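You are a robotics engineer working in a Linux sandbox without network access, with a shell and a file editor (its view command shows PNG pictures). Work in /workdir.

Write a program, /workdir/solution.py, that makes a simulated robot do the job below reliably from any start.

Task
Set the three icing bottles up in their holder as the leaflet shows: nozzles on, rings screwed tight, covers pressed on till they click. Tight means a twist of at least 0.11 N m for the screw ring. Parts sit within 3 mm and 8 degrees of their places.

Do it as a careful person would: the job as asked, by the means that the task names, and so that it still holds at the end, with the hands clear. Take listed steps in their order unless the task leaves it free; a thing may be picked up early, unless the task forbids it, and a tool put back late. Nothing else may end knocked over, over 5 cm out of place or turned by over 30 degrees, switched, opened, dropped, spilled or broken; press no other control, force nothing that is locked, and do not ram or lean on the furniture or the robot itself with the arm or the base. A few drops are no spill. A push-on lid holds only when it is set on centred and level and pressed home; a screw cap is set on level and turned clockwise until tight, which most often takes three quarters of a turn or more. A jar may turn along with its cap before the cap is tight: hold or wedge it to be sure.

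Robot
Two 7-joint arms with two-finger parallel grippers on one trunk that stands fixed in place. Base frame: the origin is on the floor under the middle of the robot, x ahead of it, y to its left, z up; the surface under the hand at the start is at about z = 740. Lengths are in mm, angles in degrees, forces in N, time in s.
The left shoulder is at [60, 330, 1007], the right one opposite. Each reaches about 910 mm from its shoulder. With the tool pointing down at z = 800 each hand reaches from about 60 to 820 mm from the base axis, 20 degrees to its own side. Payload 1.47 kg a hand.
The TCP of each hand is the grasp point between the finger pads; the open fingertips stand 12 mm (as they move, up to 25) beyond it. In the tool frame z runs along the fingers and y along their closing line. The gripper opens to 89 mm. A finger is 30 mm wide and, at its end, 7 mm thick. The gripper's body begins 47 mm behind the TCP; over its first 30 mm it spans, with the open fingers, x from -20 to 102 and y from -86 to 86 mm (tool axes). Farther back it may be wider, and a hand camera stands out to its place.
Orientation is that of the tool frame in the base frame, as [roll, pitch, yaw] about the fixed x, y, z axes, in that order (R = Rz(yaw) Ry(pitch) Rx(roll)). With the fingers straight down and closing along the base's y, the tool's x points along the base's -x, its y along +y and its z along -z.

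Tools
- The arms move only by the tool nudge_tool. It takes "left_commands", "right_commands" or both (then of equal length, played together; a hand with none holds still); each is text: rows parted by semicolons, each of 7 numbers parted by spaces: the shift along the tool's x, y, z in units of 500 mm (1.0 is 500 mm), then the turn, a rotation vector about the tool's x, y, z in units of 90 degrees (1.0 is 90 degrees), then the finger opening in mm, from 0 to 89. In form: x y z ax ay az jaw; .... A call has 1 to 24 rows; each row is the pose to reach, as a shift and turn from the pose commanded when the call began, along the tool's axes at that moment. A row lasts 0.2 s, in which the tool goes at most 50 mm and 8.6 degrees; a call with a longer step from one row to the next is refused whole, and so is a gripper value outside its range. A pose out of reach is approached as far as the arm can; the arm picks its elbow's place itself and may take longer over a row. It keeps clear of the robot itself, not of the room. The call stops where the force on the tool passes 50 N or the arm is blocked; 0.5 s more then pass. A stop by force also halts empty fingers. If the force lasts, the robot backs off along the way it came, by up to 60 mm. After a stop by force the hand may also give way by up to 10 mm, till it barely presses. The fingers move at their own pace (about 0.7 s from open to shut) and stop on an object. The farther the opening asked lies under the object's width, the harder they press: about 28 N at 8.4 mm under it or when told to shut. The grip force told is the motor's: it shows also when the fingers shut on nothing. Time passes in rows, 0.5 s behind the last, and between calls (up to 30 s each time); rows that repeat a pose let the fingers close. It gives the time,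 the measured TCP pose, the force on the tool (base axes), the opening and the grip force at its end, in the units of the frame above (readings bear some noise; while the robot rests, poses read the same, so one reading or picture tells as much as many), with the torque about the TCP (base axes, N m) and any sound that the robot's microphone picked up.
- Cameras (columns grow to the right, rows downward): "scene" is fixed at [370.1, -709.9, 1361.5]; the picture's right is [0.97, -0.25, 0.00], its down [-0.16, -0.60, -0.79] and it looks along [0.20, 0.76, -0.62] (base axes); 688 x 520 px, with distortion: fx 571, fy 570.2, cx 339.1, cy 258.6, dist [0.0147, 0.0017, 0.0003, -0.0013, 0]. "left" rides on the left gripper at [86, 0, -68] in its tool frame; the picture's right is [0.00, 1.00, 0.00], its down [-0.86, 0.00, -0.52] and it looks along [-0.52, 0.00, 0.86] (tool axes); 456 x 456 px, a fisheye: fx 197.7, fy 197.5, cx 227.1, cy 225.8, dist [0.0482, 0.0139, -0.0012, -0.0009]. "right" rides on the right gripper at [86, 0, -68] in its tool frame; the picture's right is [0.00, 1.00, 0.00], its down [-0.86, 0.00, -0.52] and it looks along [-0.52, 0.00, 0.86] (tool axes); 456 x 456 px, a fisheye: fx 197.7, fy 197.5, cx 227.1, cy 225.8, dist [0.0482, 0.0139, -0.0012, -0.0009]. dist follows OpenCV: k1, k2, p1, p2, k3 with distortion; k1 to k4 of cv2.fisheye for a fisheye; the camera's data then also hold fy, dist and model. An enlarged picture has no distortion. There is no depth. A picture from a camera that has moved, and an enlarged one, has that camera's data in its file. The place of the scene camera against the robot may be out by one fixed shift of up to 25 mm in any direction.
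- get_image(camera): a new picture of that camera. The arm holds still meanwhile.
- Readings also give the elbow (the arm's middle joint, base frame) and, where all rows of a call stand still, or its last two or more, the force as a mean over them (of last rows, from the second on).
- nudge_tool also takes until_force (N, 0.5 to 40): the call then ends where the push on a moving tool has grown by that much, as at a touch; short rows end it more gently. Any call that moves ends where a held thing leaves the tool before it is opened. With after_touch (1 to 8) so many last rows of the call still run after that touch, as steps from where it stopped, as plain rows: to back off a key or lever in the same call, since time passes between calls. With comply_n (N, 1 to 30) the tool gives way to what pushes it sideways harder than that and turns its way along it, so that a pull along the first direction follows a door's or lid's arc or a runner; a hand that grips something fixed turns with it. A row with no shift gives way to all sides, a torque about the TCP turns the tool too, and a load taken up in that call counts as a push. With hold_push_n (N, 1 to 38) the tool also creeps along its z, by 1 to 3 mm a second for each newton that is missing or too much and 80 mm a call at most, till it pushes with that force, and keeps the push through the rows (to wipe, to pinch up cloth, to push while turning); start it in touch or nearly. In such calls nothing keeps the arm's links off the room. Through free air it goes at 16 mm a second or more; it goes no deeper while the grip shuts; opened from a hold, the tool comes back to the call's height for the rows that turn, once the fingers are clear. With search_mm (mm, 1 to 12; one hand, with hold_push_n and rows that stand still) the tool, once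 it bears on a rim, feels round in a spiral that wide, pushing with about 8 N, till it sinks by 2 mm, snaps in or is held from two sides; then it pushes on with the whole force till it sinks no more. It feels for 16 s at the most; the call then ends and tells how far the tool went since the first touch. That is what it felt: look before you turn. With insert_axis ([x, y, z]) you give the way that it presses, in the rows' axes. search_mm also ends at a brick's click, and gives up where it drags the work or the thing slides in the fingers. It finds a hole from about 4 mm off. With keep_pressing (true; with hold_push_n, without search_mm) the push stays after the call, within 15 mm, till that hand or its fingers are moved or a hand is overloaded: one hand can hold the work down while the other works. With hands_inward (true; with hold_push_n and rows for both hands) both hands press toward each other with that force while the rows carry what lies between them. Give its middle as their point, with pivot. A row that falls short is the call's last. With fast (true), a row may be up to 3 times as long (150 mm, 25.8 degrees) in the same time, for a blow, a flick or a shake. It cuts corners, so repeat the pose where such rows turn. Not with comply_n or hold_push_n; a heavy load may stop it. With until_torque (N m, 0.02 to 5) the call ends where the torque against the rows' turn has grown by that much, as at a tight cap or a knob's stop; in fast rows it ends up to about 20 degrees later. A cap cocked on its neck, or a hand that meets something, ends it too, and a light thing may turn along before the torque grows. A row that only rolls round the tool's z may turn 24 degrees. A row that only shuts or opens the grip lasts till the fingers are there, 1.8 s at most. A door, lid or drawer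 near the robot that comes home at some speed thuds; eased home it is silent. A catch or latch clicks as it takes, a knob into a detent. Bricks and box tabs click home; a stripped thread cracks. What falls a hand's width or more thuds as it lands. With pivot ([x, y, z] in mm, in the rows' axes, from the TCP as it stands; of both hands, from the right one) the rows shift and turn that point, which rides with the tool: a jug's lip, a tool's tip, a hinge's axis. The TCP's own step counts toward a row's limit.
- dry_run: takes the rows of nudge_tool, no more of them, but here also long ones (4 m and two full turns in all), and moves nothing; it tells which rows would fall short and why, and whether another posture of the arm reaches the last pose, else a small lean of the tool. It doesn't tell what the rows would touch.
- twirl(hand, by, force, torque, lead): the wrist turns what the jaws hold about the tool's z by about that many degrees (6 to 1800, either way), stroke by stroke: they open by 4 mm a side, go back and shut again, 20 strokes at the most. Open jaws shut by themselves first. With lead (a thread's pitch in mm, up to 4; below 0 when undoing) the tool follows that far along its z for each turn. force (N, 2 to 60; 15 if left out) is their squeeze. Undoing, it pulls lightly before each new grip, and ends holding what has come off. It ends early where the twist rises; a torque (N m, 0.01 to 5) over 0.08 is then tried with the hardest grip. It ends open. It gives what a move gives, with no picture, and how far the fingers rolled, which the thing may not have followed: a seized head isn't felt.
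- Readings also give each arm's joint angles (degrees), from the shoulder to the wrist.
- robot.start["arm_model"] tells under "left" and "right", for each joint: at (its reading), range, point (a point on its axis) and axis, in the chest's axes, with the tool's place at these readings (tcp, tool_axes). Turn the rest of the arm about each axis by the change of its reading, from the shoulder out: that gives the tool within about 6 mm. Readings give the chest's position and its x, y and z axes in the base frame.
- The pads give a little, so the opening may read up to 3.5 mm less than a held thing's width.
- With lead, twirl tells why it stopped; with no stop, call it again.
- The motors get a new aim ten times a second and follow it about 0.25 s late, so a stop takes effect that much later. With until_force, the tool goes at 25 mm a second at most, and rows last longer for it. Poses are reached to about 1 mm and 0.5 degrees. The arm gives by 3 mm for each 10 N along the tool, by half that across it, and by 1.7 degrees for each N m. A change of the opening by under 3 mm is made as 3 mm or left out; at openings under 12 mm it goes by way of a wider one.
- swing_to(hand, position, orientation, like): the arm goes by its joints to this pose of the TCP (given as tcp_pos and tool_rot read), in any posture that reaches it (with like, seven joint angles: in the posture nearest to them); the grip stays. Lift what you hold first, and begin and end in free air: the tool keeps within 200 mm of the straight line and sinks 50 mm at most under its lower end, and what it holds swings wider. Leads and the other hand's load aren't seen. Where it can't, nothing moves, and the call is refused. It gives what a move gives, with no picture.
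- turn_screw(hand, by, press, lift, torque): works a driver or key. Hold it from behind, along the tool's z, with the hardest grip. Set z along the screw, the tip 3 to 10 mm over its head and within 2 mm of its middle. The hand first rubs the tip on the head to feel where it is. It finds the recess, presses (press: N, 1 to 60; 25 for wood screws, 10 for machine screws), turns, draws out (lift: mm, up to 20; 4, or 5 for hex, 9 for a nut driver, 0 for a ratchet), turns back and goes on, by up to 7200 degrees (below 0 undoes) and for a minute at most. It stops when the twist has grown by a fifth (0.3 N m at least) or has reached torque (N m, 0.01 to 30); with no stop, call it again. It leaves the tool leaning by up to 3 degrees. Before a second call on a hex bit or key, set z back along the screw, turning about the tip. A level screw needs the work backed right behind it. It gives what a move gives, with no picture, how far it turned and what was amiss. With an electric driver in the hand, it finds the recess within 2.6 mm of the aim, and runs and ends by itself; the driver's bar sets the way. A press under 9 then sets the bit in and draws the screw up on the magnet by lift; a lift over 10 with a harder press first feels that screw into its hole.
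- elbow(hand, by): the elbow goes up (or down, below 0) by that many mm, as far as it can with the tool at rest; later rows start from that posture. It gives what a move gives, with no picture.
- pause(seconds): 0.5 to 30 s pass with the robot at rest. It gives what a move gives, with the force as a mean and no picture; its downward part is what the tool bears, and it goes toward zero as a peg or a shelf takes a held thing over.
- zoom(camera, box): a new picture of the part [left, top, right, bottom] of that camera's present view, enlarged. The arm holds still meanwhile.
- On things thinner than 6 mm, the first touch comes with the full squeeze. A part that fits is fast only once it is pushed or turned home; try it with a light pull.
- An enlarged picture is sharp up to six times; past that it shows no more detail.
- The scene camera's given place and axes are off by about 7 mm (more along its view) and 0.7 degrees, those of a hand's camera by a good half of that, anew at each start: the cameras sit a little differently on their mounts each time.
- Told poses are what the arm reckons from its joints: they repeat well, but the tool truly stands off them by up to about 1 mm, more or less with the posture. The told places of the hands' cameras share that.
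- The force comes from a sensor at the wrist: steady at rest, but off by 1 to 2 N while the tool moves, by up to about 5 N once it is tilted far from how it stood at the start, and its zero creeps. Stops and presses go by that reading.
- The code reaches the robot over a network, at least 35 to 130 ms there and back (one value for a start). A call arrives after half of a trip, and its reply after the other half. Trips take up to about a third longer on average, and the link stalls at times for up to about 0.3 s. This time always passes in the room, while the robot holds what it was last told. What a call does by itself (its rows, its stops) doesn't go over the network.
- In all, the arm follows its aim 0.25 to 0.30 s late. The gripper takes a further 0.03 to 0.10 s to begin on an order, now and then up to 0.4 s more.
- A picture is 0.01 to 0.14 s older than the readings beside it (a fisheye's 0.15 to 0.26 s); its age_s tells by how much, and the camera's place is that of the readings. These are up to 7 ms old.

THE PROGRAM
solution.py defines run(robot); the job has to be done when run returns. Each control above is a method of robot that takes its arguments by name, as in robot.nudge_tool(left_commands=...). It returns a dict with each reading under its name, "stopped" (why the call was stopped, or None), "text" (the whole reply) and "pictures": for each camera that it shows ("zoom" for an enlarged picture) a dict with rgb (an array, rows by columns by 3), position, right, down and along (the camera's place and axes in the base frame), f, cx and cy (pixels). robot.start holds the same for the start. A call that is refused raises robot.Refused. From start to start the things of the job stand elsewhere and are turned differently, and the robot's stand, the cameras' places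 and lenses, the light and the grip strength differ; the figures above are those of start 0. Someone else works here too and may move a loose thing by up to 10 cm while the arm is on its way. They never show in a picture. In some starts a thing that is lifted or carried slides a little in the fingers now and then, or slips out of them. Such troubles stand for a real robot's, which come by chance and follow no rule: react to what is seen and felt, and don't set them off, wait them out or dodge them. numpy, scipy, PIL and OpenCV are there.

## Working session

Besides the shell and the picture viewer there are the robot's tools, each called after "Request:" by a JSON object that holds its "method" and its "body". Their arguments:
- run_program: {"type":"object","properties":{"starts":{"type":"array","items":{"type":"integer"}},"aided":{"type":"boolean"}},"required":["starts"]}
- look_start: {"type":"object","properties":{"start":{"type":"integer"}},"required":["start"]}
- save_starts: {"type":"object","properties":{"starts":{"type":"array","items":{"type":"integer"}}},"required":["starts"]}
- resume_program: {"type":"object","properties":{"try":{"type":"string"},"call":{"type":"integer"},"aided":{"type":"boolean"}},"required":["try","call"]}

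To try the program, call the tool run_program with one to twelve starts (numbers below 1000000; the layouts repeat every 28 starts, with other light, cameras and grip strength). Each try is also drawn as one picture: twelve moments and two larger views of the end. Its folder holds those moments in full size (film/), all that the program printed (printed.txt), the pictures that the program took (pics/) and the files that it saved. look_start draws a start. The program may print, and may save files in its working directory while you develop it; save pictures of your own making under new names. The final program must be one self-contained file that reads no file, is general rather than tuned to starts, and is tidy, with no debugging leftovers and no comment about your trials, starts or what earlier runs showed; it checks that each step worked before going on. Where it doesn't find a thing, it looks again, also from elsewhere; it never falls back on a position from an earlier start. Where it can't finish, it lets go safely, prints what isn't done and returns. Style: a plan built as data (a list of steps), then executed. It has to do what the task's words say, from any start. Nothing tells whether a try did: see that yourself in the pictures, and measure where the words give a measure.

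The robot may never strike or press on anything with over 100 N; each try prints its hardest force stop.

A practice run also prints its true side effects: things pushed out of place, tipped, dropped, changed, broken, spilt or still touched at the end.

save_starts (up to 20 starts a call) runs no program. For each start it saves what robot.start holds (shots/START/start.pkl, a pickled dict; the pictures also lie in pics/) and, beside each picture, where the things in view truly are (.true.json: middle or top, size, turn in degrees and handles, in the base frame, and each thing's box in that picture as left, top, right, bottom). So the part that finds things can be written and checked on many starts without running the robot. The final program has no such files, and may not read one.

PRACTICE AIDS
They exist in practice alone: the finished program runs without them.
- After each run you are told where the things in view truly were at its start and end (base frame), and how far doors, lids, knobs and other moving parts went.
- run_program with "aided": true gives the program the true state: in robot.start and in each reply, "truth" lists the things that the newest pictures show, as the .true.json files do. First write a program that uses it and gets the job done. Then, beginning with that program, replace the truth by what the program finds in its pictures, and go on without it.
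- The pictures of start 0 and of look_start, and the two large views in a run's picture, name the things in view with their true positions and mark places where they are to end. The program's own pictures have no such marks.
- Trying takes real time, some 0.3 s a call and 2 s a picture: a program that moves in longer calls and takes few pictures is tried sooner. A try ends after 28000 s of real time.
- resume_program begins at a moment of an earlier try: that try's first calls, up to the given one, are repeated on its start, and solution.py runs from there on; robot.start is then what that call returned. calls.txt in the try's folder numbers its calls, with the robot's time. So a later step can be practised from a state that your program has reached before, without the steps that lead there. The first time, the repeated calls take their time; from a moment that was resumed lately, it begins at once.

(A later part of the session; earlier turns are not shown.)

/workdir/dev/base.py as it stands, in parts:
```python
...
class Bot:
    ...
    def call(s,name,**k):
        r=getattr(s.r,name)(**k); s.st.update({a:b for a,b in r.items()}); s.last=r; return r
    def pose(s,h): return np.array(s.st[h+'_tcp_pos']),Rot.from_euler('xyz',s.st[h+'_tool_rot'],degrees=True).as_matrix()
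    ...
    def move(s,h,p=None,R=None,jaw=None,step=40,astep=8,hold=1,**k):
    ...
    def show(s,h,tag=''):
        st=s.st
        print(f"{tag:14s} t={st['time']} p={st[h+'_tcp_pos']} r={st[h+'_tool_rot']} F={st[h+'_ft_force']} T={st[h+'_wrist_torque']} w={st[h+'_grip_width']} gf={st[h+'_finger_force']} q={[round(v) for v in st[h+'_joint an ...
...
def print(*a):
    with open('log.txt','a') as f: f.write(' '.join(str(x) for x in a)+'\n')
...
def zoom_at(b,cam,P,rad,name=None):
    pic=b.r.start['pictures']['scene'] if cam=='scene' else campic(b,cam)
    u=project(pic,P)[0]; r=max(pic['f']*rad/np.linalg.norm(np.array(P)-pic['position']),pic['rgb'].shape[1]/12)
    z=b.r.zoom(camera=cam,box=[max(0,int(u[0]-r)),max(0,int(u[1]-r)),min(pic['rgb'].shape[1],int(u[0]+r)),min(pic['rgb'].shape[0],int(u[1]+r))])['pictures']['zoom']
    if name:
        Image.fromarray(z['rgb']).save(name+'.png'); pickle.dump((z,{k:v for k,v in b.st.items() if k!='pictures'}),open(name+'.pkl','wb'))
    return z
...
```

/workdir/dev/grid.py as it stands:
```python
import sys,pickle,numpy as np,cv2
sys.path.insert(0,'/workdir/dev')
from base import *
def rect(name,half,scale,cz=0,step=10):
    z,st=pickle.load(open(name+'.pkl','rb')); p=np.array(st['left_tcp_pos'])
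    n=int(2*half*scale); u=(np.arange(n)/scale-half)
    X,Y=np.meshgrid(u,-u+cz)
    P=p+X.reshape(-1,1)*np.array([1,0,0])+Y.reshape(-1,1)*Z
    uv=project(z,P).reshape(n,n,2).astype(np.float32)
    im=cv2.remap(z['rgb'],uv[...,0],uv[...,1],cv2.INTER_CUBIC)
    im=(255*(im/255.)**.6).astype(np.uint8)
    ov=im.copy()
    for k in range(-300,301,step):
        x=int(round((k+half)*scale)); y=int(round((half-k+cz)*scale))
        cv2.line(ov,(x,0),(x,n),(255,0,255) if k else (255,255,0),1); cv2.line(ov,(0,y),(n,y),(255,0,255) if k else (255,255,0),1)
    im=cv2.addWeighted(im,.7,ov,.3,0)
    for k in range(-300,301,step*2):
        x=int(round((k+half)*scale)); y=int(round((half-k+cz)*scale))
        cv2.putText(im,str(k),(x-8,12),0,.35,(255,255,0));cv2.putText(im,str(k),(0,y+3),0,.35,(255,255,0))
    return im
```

```bash
cd /workdir; d=$(ls -d runs/* | tail -1); echo $d; cut -c1-420 $d/log.txt
```

```text
runs/008_start0
   truth [('bottle holder', [583.0, -33.0, 755.0], -77.0, 0), ('round nozzle', [602.0, -118.0, 856.0], -61.0, 0), ('icing bottle', [602.0, -117.0, 797.0], 99.0, 0), ('screw ring', [602.0, -117.0, 844.0], -38.0, 0)]
twirl          t=90.0 p=[601.1, -116.2, 857.8] r=[179.9, 0.0, 22.1] F=[0.7, -0.4, -0.4] T=[0.06, 0.1, 0.0] w=56.8 gf=0.2 q=[9, 28, 14, 98, -8, 55, 5] stop=None
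   >> [('stopped', None), ('fingers rolled', 200.0), ('strokes', 3)]
   truth [('bottle holder', [583.0, -33.0, 755.0], -77.0, 0), ('round nozzle', [603.0, -116.0, 856.0], 132.0, 0), ('icing bottle', [603.0, -116.0, 797.0], -67.0, 0), ('screw ring', [603.0, -116.0, 844.0], 122.0, 0)]
twirl          t=108.2 p=[601.3, -116.4, 857.6] r=[-180.0, -0.1, 1.7] F=[0.9, -0.4, 0.0] T=[0.06, 0.14, 0.0] w=56.8 gf=0.1 q=[24, 28, -3, 98, 2, 54, 19] stop=None
   >> [('stopped', None), ('fingers rolled', 200.0), ('strokes', 3)]
   truth [('bottle holder', [583.0, -34.0, 755.0], -78.0, 0), ('round nozzle', [601.0, -116.0, 856.0], 28.0, 0), ('icing bottle', [600.0, -116.0, 797.0], -171.0, 0), ('screw ring', [600.0, -116.0, 844.0], -78.0, 0)]
twirl          t=127.0 p=[600.2, -115.7, 857.2] r=[179.9, -0.3, -18.2] F=[0.2, -0.4, 0.0] T=[0.05, 0.04, 0.0] w=56.8 gf=0.0 q=[27, 28, -7, 98, 3, 54, 38] stop=None
   >> [('stopped', None), ('fingers rolled', 200.0), ('strokes', 3)]
   truth [('bottle holder', [583.0, -34.0, 755.0], -78.0, 0), ('round nozzle', [602.0, -116.0, 856.0], -123.0, 0), ('icing bottle', [602.0, -116.0, 797.0], 37.0, 0), ('screw ring', [602.0, -116.0, 843.0], 82.0, 0)]
               t=129.7 p=[599.9, -116.0, 857.5] r=[179.7, 0.2, 60.0] F=[0.3, -0.4, -0.3] T=[0.06, 0.05, 0.0] w=50.0 gf=0.1 q=[16, 28, 7, 98, -4, 54, -35] stop=None
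turn10         t=132.2 p=[601.0, -116.0, 857.0] r=[-180.0, 0.2, 36.2] F=[-4.0, -3.2, 12.0] T=[0.02, 0.3, 0.02] w=37.6 gf=28.5 q=[19, 28, 3, 98, -2, 54, -13] stop=None
   >> [('stopped', None), ("right joints allow a turn about the tool's z of", [220.0, -190.0])]
turn10         t=133.7 p=[600.8, -115.8, 856.9] r=[179.9, 0.1, 12.1] F=[-2.8, -2.3, 8.8] T=[-0.02, 0.21, 0.02] w=37.6 gf=27.8 q=[22, 28, -1, 98, 0, 54, 9] stop=None
   >> [('stopped', None), ("right joints allow a turn about the tool's z of", [200.0, -220.0])]
   truth [('bottle holder', [583.0, -34.0, 755.0], -78.0, 0), ('round nozzle', [603.0, -115.0, 856.0], -124.0, 0), ('icing bottle', [602.0, -116.0, 797.0], 36.0, 0), ('screw ring', [602.0, -116.0, 843.0], 34.0, 0)]
turn20         t=135.2 p=[602.1, -115.4, 856.7] r=[180.0, -0.5, -11.8] F=[-6.6, -3.4, 20.2] T=[-0.19, 0.26, 0.02] w=37.6 gf=28.0 q=[26, 28, -5, 98, 2, 54, 32] stop=None
   >> [('stopped', None), ("right joints allow a turn about the tool's z of", [170.0, -240.0])]
turn20         t=136.6 p=[602.4, -115.2, 856.5] r=[179.8, -0.6, -35.8] F=[-6.5, -3.2, 20.4] T=[-0.28, 0.25, 0.02] w=37.6 gf=27.6 q=[30, 28, -9, 98, 5, 54, 54] stop=None
   >> [('stopped', None), ("right joints allow a turn about the tool's z of", [150.0, -260.0])]
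   truth [('bottle holder', [583.0, -34.0, 755.0], -78.0, 0), ('round nozzle', [604.0, -116.0, 856.0], -124.0, 1), ('icing bottle', [603.0, -116.0, 797.0], 36.0, 1), ('screw ring', [604.0, -116.0, 843.0], -14.0, 1)]
turn30         t=138.0 p=[602.7, -115.3, 851.4] r=[180.0, -0.5, -59.6] F=[-8.5, -4.4, 24.1] T=[-0.18, 0.5, 0.03] w=37.6 gf=27.9 q=[33, 29, -13, 98, 7, 54, 77] stop=None
   >> [('stopped', None), ("right joints allow a turn about the tool's z of", [120.0, -290.0])]
turn30         t=139.4 p=[602.8, -115.0, 846.9] r=[-179.5, 0.1, -83.8] F=[-7.1, -3.3, 23.4] T=[0.0, 0.34, 0.01] w=37.2 gf=26.9 q=[36, 30, -17, 98, 11, 53, 98] stop=None
   >> [('stopped', None), ("right joints allow a turn about the tool's z of", [100.0, -310.0])]
   truth [('bottle holder', [584.0, -33.0, 755.0], -77.0, 0), ('round nozzle', [604.0, -115.0, 856.0], -124.0, 0), ('icing bottle', [603.0, -116.0, 797.0], 36.0, 0), ('screw ring', [603.0, -116.0, 842.0], -62.0, 0)]
```

```bash
cd /workdir; cat > dev/e4.py <<'E'
def extra(r): print('   >>',[(k,v) for k,v in r.items() if not k.startswith(('left','right','chest','text','truth','pictures','time'))])
def run(robot):
    b=Bot(robot); h='right'; b.jaw[h]=0
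    def tr():
        r=robot.get_image(camera='scene'); print('   truth',[(t['name'][-6:],t['centre'],t['yaw'],t['tilt']) for t in r['truth'] if abs(t['centre'][0]-602)+abs(t['centre'][1]+116)<10 or 'holder' in t['name']])
    def roll(deg,jaw,step=24,**k):
        n=int(np.ceil(abs(deg)/step)); b.jaw[h]=jaw
        return b.call('nudge_tool',right_commands=';'.join(f'0 0 0 0 0 {deg*i/n/90:.5f} {jaw}' for i in range(1,n+1)),**k)
    tight=False
    for s in range(4):
        b.move(h,jaw=50,hold=0); 
        roll(-(b.st['right_joint angles'][6]+110),50); b.show(h,'back')
        b.move(h,jaw=0,hold=0)
        r=roll(8,0,hold_push_n=12,keep_pressing=True); b.show(h,'push')
        r=roll(210,0,hold_push_n=12,until_torque=0.06,keep_pressing=True); b.show(h,'stroke'); extra(r); tr()
        if r['stopped']: break
    for push in (12,15,18,21):
      for i in range(4):
        r=roll(8,0,hold_push_n=push,keep_pressing=True); b.show(h,f'turn{push}'); extra(r) if len([k for k in r if 'sound' in k or 'heard' in k]) else 0
      tr()
    extra(r)
    b.move(h,jaw=60,hold=0); b.move(h,b.pose(h)[0]+[0,0,60])
    zoom_at(b,'left',[602,-116,850],36,'ring_tight')
E
cat dev/base.py dev/e4.py > solution.py
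```

```text
(no output)
```

Request:
{"method": "resume_program", "body": {"try": "runs/007_start0", "call": 47, "aided": true}}

```text
start 0: the program crashed; ended at 115 s after 46 calls; force stops 0; side effects: none; picture: runs/009_start0/film.png
truly, at the start (base frame, mm): bottle holder middle [583.0, -33.0, 755.0], turned -77.0 degrees; icing bottle middle [702.0, -19.0, 791.0], turned 134.0 degrees; round nozzle middle [406.0, -76.0, 758.0], turned -54.0 degrees; icing bottle middle [716.0, 154.0, 791.0], turned 59.0 degrees; star nozzle middle [470.0, 100.0, 759.0], turned -79.0 degrees; icing bottle middle [359.0, 27.0, 791.0], turned 150.0 degrees; grass nozzle middle [517.0, 227.0, 756.0], turned 128.0 degrees; screw ring middle [418.0, -331.0, 753.0], turned -176.0 degrees; nozzle cover middle [680.0, -254.0, 756.0], turned -167.0 degrees; screw ring middle [591.0, -225.0, 753.0], turned 128.0 degrees; nozzle cover middle [707.0, -172.0, 756.0], turned 127.0 degrees; screw ring middle [430.0, -216.0, 753.0], turned 11.0 degrees; nozzle cover middle [456.0, -135.0, 756.0], turned 103.0 degrees; stitch wheel middle [518.0, -378.0, 763.0], turned -90.0 degrees; wavy wheel middle [608.0, -378.0, 763.0], turned -90.0 degrees; edge wheel middle [518.0, -462.0, 763.0], turned -90.0 degrees
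truly, at the end (base frame, mm): bottle holder middle [587.0, -32.0, 755.0], turned -78.0 degrees; icing bottle middle [702.0, -19.0, 791.0], turned 134.0 degrees; round nozzle middle [604.0, -115.0, 856.0], turned -134.0 degrees; icing bottle middle [716.0, 154.0, 791.0], turned 59.0 degrees; star nozzle middle [470.0, 100.0, 759.0], turned -79.0 degrees; icing bottle middle [604.0, -115.0, 797.0], turned 26.0 degrees; grass nozzle middle [517.0, 227.0, 756.0], turned 128.0 degrees; screw ring middle [418.0, -331.0, 753.0], turned -176.0 degrees; nozzle cover middle [680.0, -254.0, 756.0], turned -167.0 degrees; screw ring middle [591.0, -225.0, 753.0], turned 128.0 degrees; nozzle cover middle [707.0, -172.0, 756.0], turned 127.0 degrees; screw ring middle [604.0, -115.0, 842.0], turned 177.0 degrees; nozzle cover middle [456.0, -135.0, 756.0], turned 103.0 degrees; piping leaflet middle [882.0, -35.0, 873.0], turned -90.0 degrees; wavy wheel middle [608.0, -378.0, 763.0], turned -90.0 degrees; stitch wheel middle [518.0, -378.0, 763.0], turned -90.0 degrees
Traceback (most recent call last):
  File "solution.py", line 124, in run
    zoom_at(b,'left',[602,-116,850],36,'ring_tight')
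    ~~~~~~~^^^^^^^^^^^^^^^^^^^^^^^^^^^^^^^^^^^^^^^^^
  File "solution.py", line 70, in zoom_at
    pic=b.r.start['pictures']['scene'] if cam=='scene' else campic(b,cam)
                                                            ~~~~~~^^^^^^^
  File "solution.py", line 68, in campic
    p,R=b.pose(h); d=dict(b.r.start['pictures'][h]); d['position']=p+R@CAMP; d['right'],d['down'],d['along']=(R@CAMA.T).T; return d
                          ~~~~~~~~~~~~~~~~~~~~~^^^
KeyError: 'left'
```

```bash
cd /workdir; d=$(ls -d runs/* | tail -1); echo $d; cut -c1-260 $d/log.txt | sed 's/q=\[.*\] stop/stop/'
```

```text
runs/009_start0
back           t=68.0 p=[601.7, -115.1, 855.9] r=[-179.9, 0.0, 128.3] F=[-0.1, -0.2, -0.4] T=[0.03, -0.01, 0.0] w=50.0 gf=0.0 stop=None
push           t=70.1 p=[602.0, -114.8, 855.8] r=[179.9, 0.0, 120.2] F=[-2.8, -1.0, 7.9] T=[0.01, 0.11, 0.02] w=38.0 gf=27.8 stop=None
stroke         t=72.9 p=[602.6, -116.3, 854.7] r=[179.8, -0.2, -89.8] F=[-3.8, -2.5, 12.0] T=[-0.02, 0.28, 0.02] w=38.0 gf=27.6 stop=None
   >> [('stopped', None)]
   truth [('holder', [583.0, -33.0, 755.0], -77.0, 0), ('nozzle', [603.0, -116.0, 856.0], -64.0, 0), ('bottle', [603.0, -116.0, 797.0], 97.0, 0), ('w ring', [603.0, -116.0, 843.0], 104.0, 0)]
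back           t=76.8 p=[601.5, -115.4, 846.8] r=[180.0, 0.1, 130.6] F=[-0.1, -0.4, 0.1] T=[0.06, -0.02, 0.0] w=49.6 gf=0.0 stop=None
push           t=78.8 p=[602.2, -115.3, 846.3] r=[-179.8, 0.2, 122.5] F=[-2.6, -1.5, 7.7] T=[-0.11, 0.28, 0.01] w=37.6 gf=28.0 stop=None
stroke         t=81.6 p=[602.5, -116.1, 845.3] r=[180.0, -0.2, -87.5] F=[-3.5, -2.3, 10.2] T=[-0.02, 0.24, 0.03] w=37.6 gf=28.0 stop=None
   >> [('stopped', None)]
   truth [('holder', [583.0, -33.0, 755.0], -77.0, 0), ('nozzle', [604.0, -116.0, 856.0], -66.0, 0), ('bottle', [603.0, -116.0, 797.0], 94.0, 0), ('w ring', [603.0, -116.0, 842.0], -115.0, 0)]
back           t=85.4 p=[601.1, -115.4, 837.6] r=[-179.8, -0.1, 129.5] F=[-0.2, 0.0, -0.2] T=[0.02, -0.02, 0.0] w=49.6 gf=0.0 stop=None
push           t=87.8 p=[602.0, -114.8, 840.1] r=[-179.9, 0.0, 121.6] F=[-2.4, -1.1, 7.5] T=[-0.02, 0.23, 0.08] w=37.6 gf=27.5 stop=None
stroke         t=90.6 p=[602.7, -116.2, 839.8] r=[179.9, -0.2, -88.3] F=[-4.6, -2.7, 12.1] T=[-0.08, 0.23, 0.1] w=37.6 gf=27.9 stop=None
   >> [('stopped', None)]
   truth [('holder', [584.0, -33.0, 755.0], -77.0, 0), ('nozzle', [603.0, -115.0, 856.0], 76.0, 0), ('bottle', [603.0, -116.0, 797.0], -123.0, 0), ('w ring', [603.0, -116.0, 842.0], 28.0, 0)]
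back           t=94.4 p=[602.3, -115.5, 831.8] r=[-179.9, 0.2, 128.6] F=[0.4, -0.2, 0.0] T=[0.03, 0.06, 0.0] w=49.6 gf=0.1 stop=None
push           t=96.8 p=[602.2, -115.2, 832.5] r=[-179.9, 0.2, 120.6] F=[-1.4, -0.9, 7.3] T=[0.02, 0.18, 0.05] w=44.1 gf=27.0 stop=None
stroke         t=98.6 p=[601.9, -115.9, 832.5] r=[-179.9, 0.0, 45.5] F=[0.0, -0.5, 1.2] T=[-0.04, 0.04, 0.0] w=44.1 gf=27.9 stop=stopped in row 4 (right hand): the torque grew by the amount asked; the commanded pose is now the me
   >> [('stopped', 'stopped in row 4 (right hand): the torque grew by the amount asked; the commanded pose is now the measured one'), ('stopped in row 4 (right hand)', 'the torque grew by the amount asked; the commanded pose is now the measured one')]
   truth [('holder', [584.0, -33.0, 755.0], -77.0, 0), ('nozzle', [603.0, -116.0, 856.0], -7.0, 0), ('bottle', [603.0, -116.0, 797.0], 154.0, 0), ('w ring', [603.0, -116.0, 842.0], -55.0, 0)]
turn12         t=99.5 p=[602.7, -115.3, 832.6] r=[-179.9, 0.0, 37.8] F=[-4.1, -2.3, 8.8] T=[-0.02, 0.14, 0.09] w=44.1 gf=27.7 stop=None
turn12         t=100.4 p=[602.8, -115.0, 832.6] r=[-179.9, 0.0, 30.0] F=[-4.8, -2.8, 11.9] T=[0.01, 0.3, 0.15] w=44.1 gf=27.9 stop=None
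turn12         t=101.2 p=[602.7, -114.4, 832.7] r=[-179.9, -0.1, 21.9] F=[-4.9, -2.4, 11.8] T=[-0.04, 0.14, 0.09] w=44.1 gf=27.4 stop=None
turn12         t=102.0 p=[603.2, -114.7, 832.7] r=[-179.9, -0.3, 14.0] F=[-1.7, -1.7, 10.1] T=[-0.03, 0.1, 0.1] w=44.1 gf=27.7 stop=None
   truth [('holder', [585.0, -33.0, 755.0], -78.0, 0), ('nozzle', [604.0, -115.0, 856.0], -38.0, 0), ('bottle', [604.0, -115.0, 797.0], 122.0, 0), ('w ring', [604.0, -115.0, 842.0], -87.0, 0)]
turn15         t=103.0 p=[603.1, -114.8, 832.7] r=[-179.9, -0.4, 6.0] F=[-4.7, -2.4, 14.0] T=[-0.14, 0.12, 0.12] w=44.1 gf=27.9 stop=None
turn15         t=103.8 p=[603.7, -114.7, 832.9] r=[-179.9, -0.2, -2.2] F=[-5.7, -3.6, 16.1] T=[-0.14, 0.21, 0.14] w=44.1 gf=27.9 stop=None
turn15         t=104.7 p=[603.4, -114.7, 832.9] r=[-179.9, -0.3, -10.1] F=[-4.6, -2.9, 15.4] T=[-0.09, 0.2, 0.12] w=44.1 gf=28.0 stop=None
turn15         t=105.5 p=[603.6, -114.8, 832.8] r=[180.0, -0.3, -18.3] F=[-5.1, -2.5, 14.7] T=[-0.07, 0.21, 0.14] w=44.1 gf=28.2 stop=None
   truth [('holder', [585.0, -33.0, 755.0], -78.0, 0), ('nozzle', [605.0, -115.0, 856.0], -70.0, 0), ('bottle', [604.0, -115.0, 797.0], 90.0, 0), ('w ring', [604.0, -115.0, 842.0], -119.0, 0)]
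turn18         t=106.4 p=[603.9, -114.2, 832.8] r=[180.0, -0.2, -26.1] F=[-4.9, -2.2, 16.7] T=[-0.11, 0.15, 0.16] w=44.1 gf=27.8 stop=None
turn18         t=107.3 p=[604.4, -114.5, 832.5] r=[179.9, -0.3, -33.9] F=[-6.4, -3.2, 18.7] T=[-0.16, 0.15, 0.17] w=44.1 gf=28.5 stop=None
turn18         t=108.1 p=[604.0, -114.2, 832.4] r=[-179.9, -0.2, -42.3] F=[-5.9, -3.1, 18.6] T=[-0.14, 0.42, 0.12] w=44.1 gf=27.6 stop=None
turn18         t=109.1 p=[604.3, -114.4, 832.4] r=[-180.0, -0.1, -49.9] F=[-7.0, -3.0, 18.9] T=[-0.1, 0.31, 0.17] w=44.1 gf=27.9 stop=None
   truth [('holder', [587.0, -32.0, 755.0], -78.0, 0), ('nozzle', [605.0, -115.0, 856.0], -102.0, 0), ('bottle', [605.0, -115.0, 797.0], 58.0, 0), ('w ring', [605.0, -115.0, 842.0], -151.0, 0)]
turn21         t=110.0 p=[604.0, -114.3, 832.4] r=[-179.9, -0.2, -58.2] F=[-6.1, -2.9, 18.7] T=[-0.12, 0.4, 0.13] w=44.1 gf=28.4 stop=None
turn21         t=111.0 p=[604.2, -114.5, 832.4] r=[-179.9, 0.1, -66.0] F=[-6.5, -3.5, 19.9] T=[-0.07, 0.48, 0.2] w=44.1 gf=27.7 stop=None
turn21         t=111.8 p=[604.2, -114.5, 832.4] r=[-179.9, 0.1, -73.8] F=[-7.7, -3.7, 21.9] T=[-0.06, 0.51, 0.17] w=44.1 gf=28.5 stop=None
turn21         t=112.6 p=[604.1, -114.3, 832.4] r=[-179.9, 0.2, -81.9] F=[-6.9, -3.7, 20.5] T=[-0.05, 0.49, 0.18] w=44.1 gf=28.1 stop=None
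   truth [('holder', [587.0, -32.0, 755.0], -78.0, 0), ('nozzle', [605.0, -115.0, 856.0], -134.0, 0), ('bottle', [605.0, -114.0, 797.0], 27.0, 0), ('w ring', [605.0, -114.0, 842.0], 177.0, 0)]
   >> [('stopped', None)]
```

```bash
cd /workdir; python3 - <<'E'
s=open('/workdir/dev/base.py').read()
s=s.replace("d=dict(b.r.start['pictures'][h]);","d=dict(b.r.start['pictures'].get(h) or dict(f=197.7,fy=197.5,cx=227.1,cy=225.8,dist=[0.0482, 0.0139, -0.0012, -0.0009],model='fisheye',rgb=np.zeros((456,456,3))));")
s+='''
def extra(r):
    x=[(k,v) for k,v in r.items() if not k.startswith(('left','right','chest','text','truth','pictures','time','stopped'))]
    if x: print('   >>',x)
'''
open('/workdir/dev/base.py','w').write(s)
s=open('/workdir/dev/grid.py').read()
s=s.replace("def rect(name,half,scale,cz=0,step=10):","def rect(name,half,scale,cz=0,step=10,hand='left',ax=(1,0,0)):").replace("st['left_tcp_pos']","st[hand+'_tcp_pos']").replace("np.array([1,0,0])","np.array(ax)")
open('/workdir/dev/grid.py','w').write(s)
E
python3 - <<'E'
import sys; sys.path.insert(0,'/workdir/dev')
from grid import *
d='/workdir/runs/007_start0/'
Image.fromarray(np.hstack([rect(d+'ring_side',30,11,-20,5,'right'),rect(d+'nozzle_side',30,11,-25,5,'right'),rect(d+'nozzle_on',30,11,-78,5,'right')])).save('/tmp/m.png')
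E
cat > dev/e4.py <<'E'
def run(robot):
    b=Bot(robot); h='right'; b.jaw[h]=0
    def tr():
        r=robot.get_image(camera='scene'); print('   truth',[(t['name'][-6:],t['centre'],t['yaw'],t['tilt']) for t in r['truth'] if abs(t['centre'][0]-602)+abs(t['centre'][1]+116)<10 or 'holder' in t['name']])
    def roll(deg,jaw,step=24,**k):
        n=int(np.ceil(abs(deg)/step)); b.jaw[h]=jaw
        return b.call('nudge_tool',right_commands=';'.join(f'0 0 0 0 0 {deg*i/n/90:.5f} {jaw}' for i in range(1,n+1)),**k)
    for s in range(4):
        b.move(h,jaw=50,hold=0); 
        roll(-(b.st['right_joint angles'][6]+110),50); b.move(h,[602,-115.7,856],hold=0); b.show(h,'back')
        b.move(h,jaw=0,hold=0)
        r=roll(220,0,hold_push_n=12,until_torque=0.05); b.show(h,'stroke'); extra(r); tr()
        if r['stopped']: break
    b.move(h,jaw=50,hold=0); zoom_at(b,'left',[602,-116,850],36,'ring_seated')
    roll(-(b.st['right_joint angles'][6]+60),50); b.move(h,[602,-115.7,874],hold=0); b.move(h,jaw=0,hold=0); b.show(h,'collar')
    for push in (20,30,36):
      for i in range(6):
        r=roll(5,0,hold_push_n=push,keep_pressing=True); b.show(h,f'turn{push}'); extra(r)
      tr()
    zoom_at(b,'left',[602,-116,850],36,'ring_tight')
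    b.move(h,b.pose(h)[0]+[0,0,12],hold=0); b.move(h,jaw=60,hold=0); b.move(h,b.pose(h)[0]+[0,0,60])
E
cat dev/base.py dev/e4.py > solution.py
```

```text
(no output)
```

View /tmp/m.png

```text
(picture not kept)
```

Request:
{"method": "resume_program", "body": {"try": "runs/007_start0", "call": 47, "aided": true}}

```text
start 0: the program ran to its end; ended at 133 s after 54 calls; force stops 0; side effects: none; picture: runs/010_start0/film.png
truly, at the start (base frame, mm): bottle holder middle [583.0, -33.0, 755.0], turned -77.0 degrees; icing bottle middle [702.0, -19.0, 791.0], turned 134.0 degrees; round nozzle middle [406.0, -76.0, 758.0], turned -54.0 degrees; icing bottle middle [716.0, 154.0, 791.0], turned 59.0 degrees; star nozzle middle [470.0, 100.0, 759.0], turned -79.0 degrees; icing bottle middle [359.0, 27.0, 791.0], turned 150.0 degrees; grass nozzle middle [517.0, 227.0, 756.0], turned 128.0 degrees; screw ring middle [418.0, -331.0, 753.0], turned -176.0 degrees; nozzle cover middle [680.0, -254.0, 756.0], turned -167.0 degrees; screw ring middle [591.0, -225.0, 753.0], turned 128.0 degrees; nozzle cover middle [707.0, -172.0, 756.0], turned 127.0 degrees; screw ring middle [430.0, -216.0, 753.0], turned 11.0 degrees; nozzle cover middle [456.0, -135.0, 756.0], turned 103.0 degrees; stitch wheel middle [518.0, -378.0, 763.0], turned -90.0 degrees; wavy wheel middle [608.0, -378.0, 763.0], turned -90.0 degrees; edge wheel middle [518.0, -462.0, 763.0], turned -90.0 degrees
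truly, at the end (base frame, mm): bottle holder middle [584.0, -33.0, 755.0], turned -77.0 degrees; icing bottle middle [702.0, -19.0, 791.0], turned 134.0 degrees; round nozzle middle [602.0, -116.0, 856.0], turned -79.0 degrees; icing bottle middle [716.0, 154.0, 791.0], turned 59.0 degrees; star nozzle middle [470.0, 100.0, 759.0], turned -79.0 degrees; icing bottle middle [603.0, -116.0, 797.0], turned 81.0 degrees; grass nozzle middle [517.0, 227.0, 756.0], turned 128.0 degrees; screw ring middle [418.0, -331.0, 753.0], turned -176.0 degrees; nozzle cover middle [680.0, -254.0, 756.0], turned -167.0 degrees; screw ring middle [591.0, -225.0, 753.0], turned 128.0 degrees; nozzle cover middle [707.0, -172.0, 756.0], turned 127.0 degrees; screw ring middle [603.0, -116.0, 839.0], turned 71.0 degrees; nozzle cover middle [456.0, -135.0, 756.0], turned 103.0 degrees; piping leaflet middle [882.0, -35.0, 873.0], turned -90.0 degrees; wavy wheel middle [608.0, -378.0, 763.0], turned -90.0 degrees; stitch wheel middle [518.0, -378.0, 763.0], turned -90.0 degrees
```

```bash
cd /workdir; d=$(ls -d runs/* | tail -1); echo $d; cut -c1-230 $d/log.txt | sed 's/q=\[.*\] stop/stop/'
```

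```text
runs/010_start0
back           t=68.9 p=[601.4, -116.2, 855.9] r=[-179.9, 0.0, 128.0] F=[0.0, -0.2, -0.3] T=[0.03, 0.01, 0.0] w=50.0 gf=0.0 stop=None
stroke         t=74.5 p=[602.3, -115.8, 854.6] r=[180.0, -0.2, -92.2] F=[-3.1, -1.5, 11.2] T=[0.02, 0.35, 0.01] w=38.0 gf=27.8 stop=None
   truth [('holder', [583.0, -33.0, 755.0], -77.0, 0), ('nozzle', [604.0, -116.0, 856.0], -68.0, 0), ('bottle', [603.0, -116.0, 797.0], 92.0, 0), ('w ring', [603.0, -116.0, 843.0], 101.0, 0)]
back           t=79.6 p=[601.7, -116.0, 855.7] r=[180.0, 0.0, 130.5] F=[-0.1, -0.5, -0.1] T=[0.07, -0.02, 0.0] w=49.6 gf=0.0 stop=None
stroke         t=85.0 p=[602.6, -116.0, 854.8] r=[-180.0, -0.2, -89.3] F=[-3.3, -1.3, 11.2] T=[-0.06, 0.25, 0.02] w=38.0 gf=28.2 stop=None
   truth [('holder', [584.0, -33.0, 755.0], -77.0, 0), ('nozzle', [603.0, -117.0, 856.0], -70.0, 0), ('bottle', [603.0, -116.0, 797.0], 90.0, 0), ('w ring', [603.0, -116.0, 842.0], -118.0, 0)]
back           t=90.2 p=[602.1, -115.7, 856.5] r=[180.0, 0.2, 129.3] F=[0.1, -0.5, -0.2] T=[0.07, 0.02, 0.0] w=50.0 gf=0.0 stop=None
stroke         t=96.6 p=[602.6, -115.9, 855.0] r=[-179.9, -0.3, -90.8] F=[-4.5, -2.7, 11.9] T=[-0.06, 0.29, 0.02] w=37.6 gf=27.9 stop=None
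   truth [('holder', [584.0, -33.0, 755.0], -77.0, 0), ('nozzle', [603.0, -116.0, 856.0], -73.0, 0), ('bottle', [603.0, -116.0, 797.0], 87.0, 0), ('w ring', [603.0, -116.0, 841.0], 22.0, 0)]
back           t=101.6 p=[601.5, -116.7, 856.9] r=[179.9, 0.1, 129.0] F=[0.2, -0.5, -0.4] T=[0.07, 0.03, 0.0] w=50.0 gf=0.1 stop=None
stroke         t=107.9 p=[602.6, -115.3, 855.2] r=[-179.9, -0.3, -91.0] F=[-2.8, -1.1, 11.9] T=[-0.05, 0.3, 0.02] w=38.0 gf=28.0 stop=None
   truth [('holder', [584.0, -33.0, 755.0], -77.0, 0), ('nozzle', [603.0, -116.0, 856.0], -77.0, 0), ('bottle', [603.0, -116.0, 797.0], 83.0, 0), ('w ring', [603.0, -116.0, 839.0], 161.0, 0)]
collar         t=114.0 p=[601.2, -116.5, 874.1] r=[179.9, 0.2, 78.6] F=[0.8, -0.5, -0.2] T=[0.06, 0.08, 0.0] w=27.2 gf=28.1 stop=None
turn20         t=114.8 p=[602.0, -116.3, 873.9] r=[-179.9, 0.1, 73.6] F=[-2.3, -1.5, 8.8] T=[0.08, 0.28, 0.03] w=27.2 gf=28.1 stop=None
turn20         t=115.7 p=[602.8, -115.3, 874.0] r=[179.7, -0.3, 68.8] F=[-3.8, -2.5, 15.4] T=[0.09, 0.26, 0.01] w=27.2 gf=27.9 stop=None
turn20         t=116.5 p=[603.6, -115.2, 874.1] r=[179.8, -0.5, 63.5] F=[-4.4, -2.3, 19.3] T=[0.0, 0.22, 0.02] w=27.2 gf=28.0 stop=None
turn20         t=117.4 p=[603.7, -115.2, 874.1] r=[179.8, -0.5, 58.7] F=[-4.3, -2.8, 19.4] T=[0.12, 0.19, 0.02] w=27.2 gf=28.2 stop=None
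turn20         t=118.2 p=[603.8, -115.0, 874.1] r=[179.7, -0.4, 53.6] F=[-5.1, -2.7, 20.7] T=[0.06, 0.19, 0.02] w=27.2 gf=27.8 stop=None
turn20         t=119.0 p=[603.9, -114.9, 874.1] r=[179.6, -0.3, 48.6] F=[-4.4, -1.3, 19.1] T=[-0.07, 0.19, 0.02] w=27.2 gf=27.9 stop=None
   truth [('holder', [584.0, -33.0, 755.0], -77.0, 0), ('nozzle', [605.0, -115.0, 856.0], -78.0, 2), ('bottle', [604.0, -115.0, 797.0], 82.0, 2), ('w ring', [605.0, -115.0, 840.0], 131.0, 2)]
turn30         t=120.0 p=[604.1, -114.3, 871.4] r=[179.5, -0.8, 43.8] F=[-5.0, -2.8, 21.4] T=[0.03, 0.1, 0.03] w=27.2 gf=27.5 stop=None
turn30         t=120.8 p=[604.5, -114.1, 871.1] r=[179.8, -0.9, 38.7] F=[-6.6, -3.2, 27.2] T=[0.05, 0.31, 0.02] w=27.2 gf=27.9 stop=None
turn30         t=121.7 p=[605.0, -114.3, 871.2] r=[179.9, -0.8, 33.7] F=[-6.9, -3.7, 28.8] T=[0.0, 0.34, 0.02] w=27.2 gf=27.7 stop=None
turn30         t=122.5 p=[605.3, -114.3, 871.2] r=[179.9, -0.8, 28.6] F=[-7.6, -4.1, 29.9] T=[-0.09, 0.32, 0.02] w=27.2 gf=28.2 stop=None
turn30         t=123.4 p=[605.4, -114.3, 871.2] r=[179.8, -0.7, 23.7] F=[-7.2, -3.9, 30.4] T=[-0.04, 0.43, 0.02] w=27.2 gf=27.6 stop=None
turn30         t=124.3 p=[605.4, -114.3, 871.1] r=[179.7, -0.7, 18.7] F=[-7.2, -4.0, 30.3] T=[-0.07, 0.38, 0.03] w=27.2 gf=28.6 stop=None
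   truth [('holder', [584.0, -33.0, 755.0], -77.0, 0), ('nozzle', [606.0, -115.0, 857.0], -78.0, 2), ('bottle', [604.0, -115.0, 798.0], 82.0, 2), ('w ring', [606.0, -115.0, 840.0], 101.0, 2)]
turn36         t=125.2 p=[605.2, -114.3, 871.0] r=[179.6, -0.9, 13.8] F=[-8.3, -3.8, 33.0] T=[-0.13, 0.45, 0.03] w=27.2 gf=28.2 stop=None
turn36         t=126.0 p=[605.4, -114.8, 870.9] r=[179.9, -0.8, 8.6] F=[-10.6, -5.3, 36.3] T=[-0.28, 0.49, 0.03] w=27.2 gf=27.7 stop=None
turn36         t=126.9 p=[605.3, -115.1, 870.8] r=[180.0, -0.7, 3.7] F=[-8.9, -4.3, 34.7] T=[-0.33, 0.43, 0.01] w=27.2 gf=28.2 stop=None
turn36         t=127.7 p=[605.2, -114.9, 870.7] r=[179.9, -0.8, -1.1] F=[-9.1, -4.9, 36.0] T=[-0.31, 0.53, 0.03] w=27.2 gf=28.2 stop=None
turn36         t=128.6 p=[605.2, -115.0, 870.7] r=[179.9, -0.6, -6.3] F=[-9.9, -5.3, 36.4] T=[-0.39, 0.51, 0.04] w=27.2 gf=28.0 stop=None
turn36         t=129.4 p=[605.2, -114.9, 870.6] r=[179.7, -0.6, -11.3] F=[-10.5, -4.9, 34.9] T=[-0.4, 0.51, 0.04] w=27.2 gf=28.1 stop=None
   truth [('holder', [584.0, -33.0, 755.0], -77.0, 0), ('nozzle', [606.0, -116.0, 857.0], -79.0, 2), ('bottle', [604.0, -116.0, 798.0], 81.0, 2), ('w ring', [606.0, -115.0, 839.0], 71.0, 2)]
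```

```bash
cd /workdir
cat > dev/e4.py <<'E'
def run(robot):
    b=Bot(robot); h='right'; b.jaw[h]=0
    def tr():
        r=robot.get_image(camera='scene'); print('   truth',[(t['name'][-6:],t['centre'],t['yaw'],t['tilt']) for t in r['truth'] if abs(t['centre'][0]-602)+abs(t['centre'][1]+116)<10 or 'holder' in t['name']])
    def roll(deg,jaw,step=24,pre=0,**k):
        n=int(np.ceil(abs(deg)/step)); b.jaw[h]=jaw
        return b.call('nudge_tool',right_commands=';'.join([f'0 0 0 0 0 0 {jaw}']*pre+[f'0 0 0 0 0 {deg*i/n/90:.5f} {jaw}' for i in range(1,n+1)]),**k)
    z=855
    for s in range(7):
        b.move(h,jaw=48,hold=0); b.show(h,'open')
        try: roll(-(b.st['right_joint angles'][6]+150),48,step=60,fast=True)
        except robot.Refused as e: print(e); roll(-(b.st['right_joint angles'][6]+150),48,step=25,fast=True)
        b.show(h,'back');b.move(h,[601.3,-116,z],hold=0); b.show(h,'back2')
        r=roll(320,0,pre=2,hold_push_n=11); b.show(h,'stroke'); extra(r); tr(); z=b.pose(h)[0][2]
        if r['right_wrist_torque'][2]>.05: break
    b.move(h,jaw=50,hold=0); zoom_at(b,'left',[602,-116,850],36,'ring_seated')
    roll(-(b.st['right_joint angles'][6]+60),50); b.move(h,[602,-115.7,870],hold=0); b.move(h,jaw=0,hold=0); b.show(h,'collar')
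    for push in (20,30):
      b.move(h,hold=4,hold_push_n=push,keep_pressing=True); b.show(h,'pushed')
      for i in range(2):
        p=b.pose(h)[0]; F=np.array(b.st['right_ft_force']); d=np.array([602,-115.7,p[2]])-p+F*[.15,.15,0]
        b.move(h,p+d,hold=1,hold_push_n=push,keep_pressing=True); b.show(h,'centred')
      for i in range(6):
        r=roll(5,0,hold_push_n=push,keep_pressing=True); b.show(h,f'turn{push}'); extra(r)
      tr()
    zoom_at(b,'left',[602,-116,850],36,'ring_tight')
    b.move(h,b.pose(h)[0]+[0,0,10],hold=0); b.show(h,'rel'); b.move(h,jaw=60,hold=0); b.move(h,b.pose(h)[0]+[0,0,70])
E
cat dev/base.py dev/e4.py > solution.py
```

```text
(no output)
```

Request:
{"method": "resume_program", "body": {"try": "runs/007_start0", "call": 47, "aided": true}}

```text
start 0: the program ran to its end; ended at 146 s after 59 calls; force stops 0; side effects: none; picture: runs/011_start0/film.png
truly, at the start (base frame, mm): bottle holder middle [583.0, -33.0, 755.0], turned -77.0 degrees; icing bottle middle [702.0, -19.0, 791.0], turned 134.0 degrees; round nozzle middle [406.0, -76.0, 758.0], turned -54.0 degrees; icing bottle middle [716.0, 154.0, 791.0], turned 59.0 degrees; star nozzle middle [470.0, 100.0, 759.0], turned -79.0 degrees; icing bottle middle [359.0, 27.0, 791.0], turned 150.0 degrees; grass nozzle middle [517.0, 227.0, 756.0], turned 128.0 degrees; screw ring middle [418.0, -331.0, 753.0], turned -176.0 degrees; nozzle cover middle [680.0, -254.0, 756.0], turned -167.0 degrees; screw ring middle [591.0, -225.0, 753.0], turned 128.0 degrees; nozzle cover middle [707.0, -172.0, 756.0], turned 127.0 degrees; screw ring middle [430.0, -216.0, 753.0], turned 11.0 degrees; nozzle cover middle [456.0, -135.0, 756.0], turned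 103.0 degrees; stitch wheel middle [518.0, -378.0, 763.0], turned -90.0 degrees; wavy wheel middle [608.0, -378.0, 763.0], turned -90.0 degrees; edge wheel middle [518.0, -462.0, 763.0], turned -90.0 degrees
truly, at the end (base frame, mm): bottle holder middle [584.0, -33.0, 755.0], turned -77.0 degrees; icing bottle middle [702.0, -19.0, 791.0], turned 134.0 degrees; round nozzle middle [603.0, -115.0, 856.0], turned 50.0 degrees; icing bottle middle [716.0, 154.0, 791.0], turned 59.0 degrees; star nozzle middle [470.0, 100.0, 759.0], turned -79.0 degrees; icing bottle middle [603.0, -115.0, 797.0], turned -150.0 degrees; grass nozzle middle [517.0, 227.0, 756.0], turned 128.0 degrees; screw ring middle [418.0, -331.0, 753.0], turned -176.0 degrees; nozzle cover middle [680.0, -254.0, 756.0], turned -167.0 degrees; screw ring middle [591.0, -225.0, 753.0], turned 128.0 degrees; nozzle cover middle [707.0, -172.0, 756.0], turned 127.0 degrees; screw ring middle [603.0, -115.0, 836.0], turned 109.0 degrees; nozzle cover middle [456.0, -135.0, 756.0], turned 103.0 degrees; piping leaflet middle [882.0, -35.0, 873.0], turned -90.0 degrees; wavy wheel middle [608.0, -378.0, 763.0], turned -90.0 degrees; stitch wheel middle [518.0, -378.0, 763.0], turned -90.0 degrees
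```

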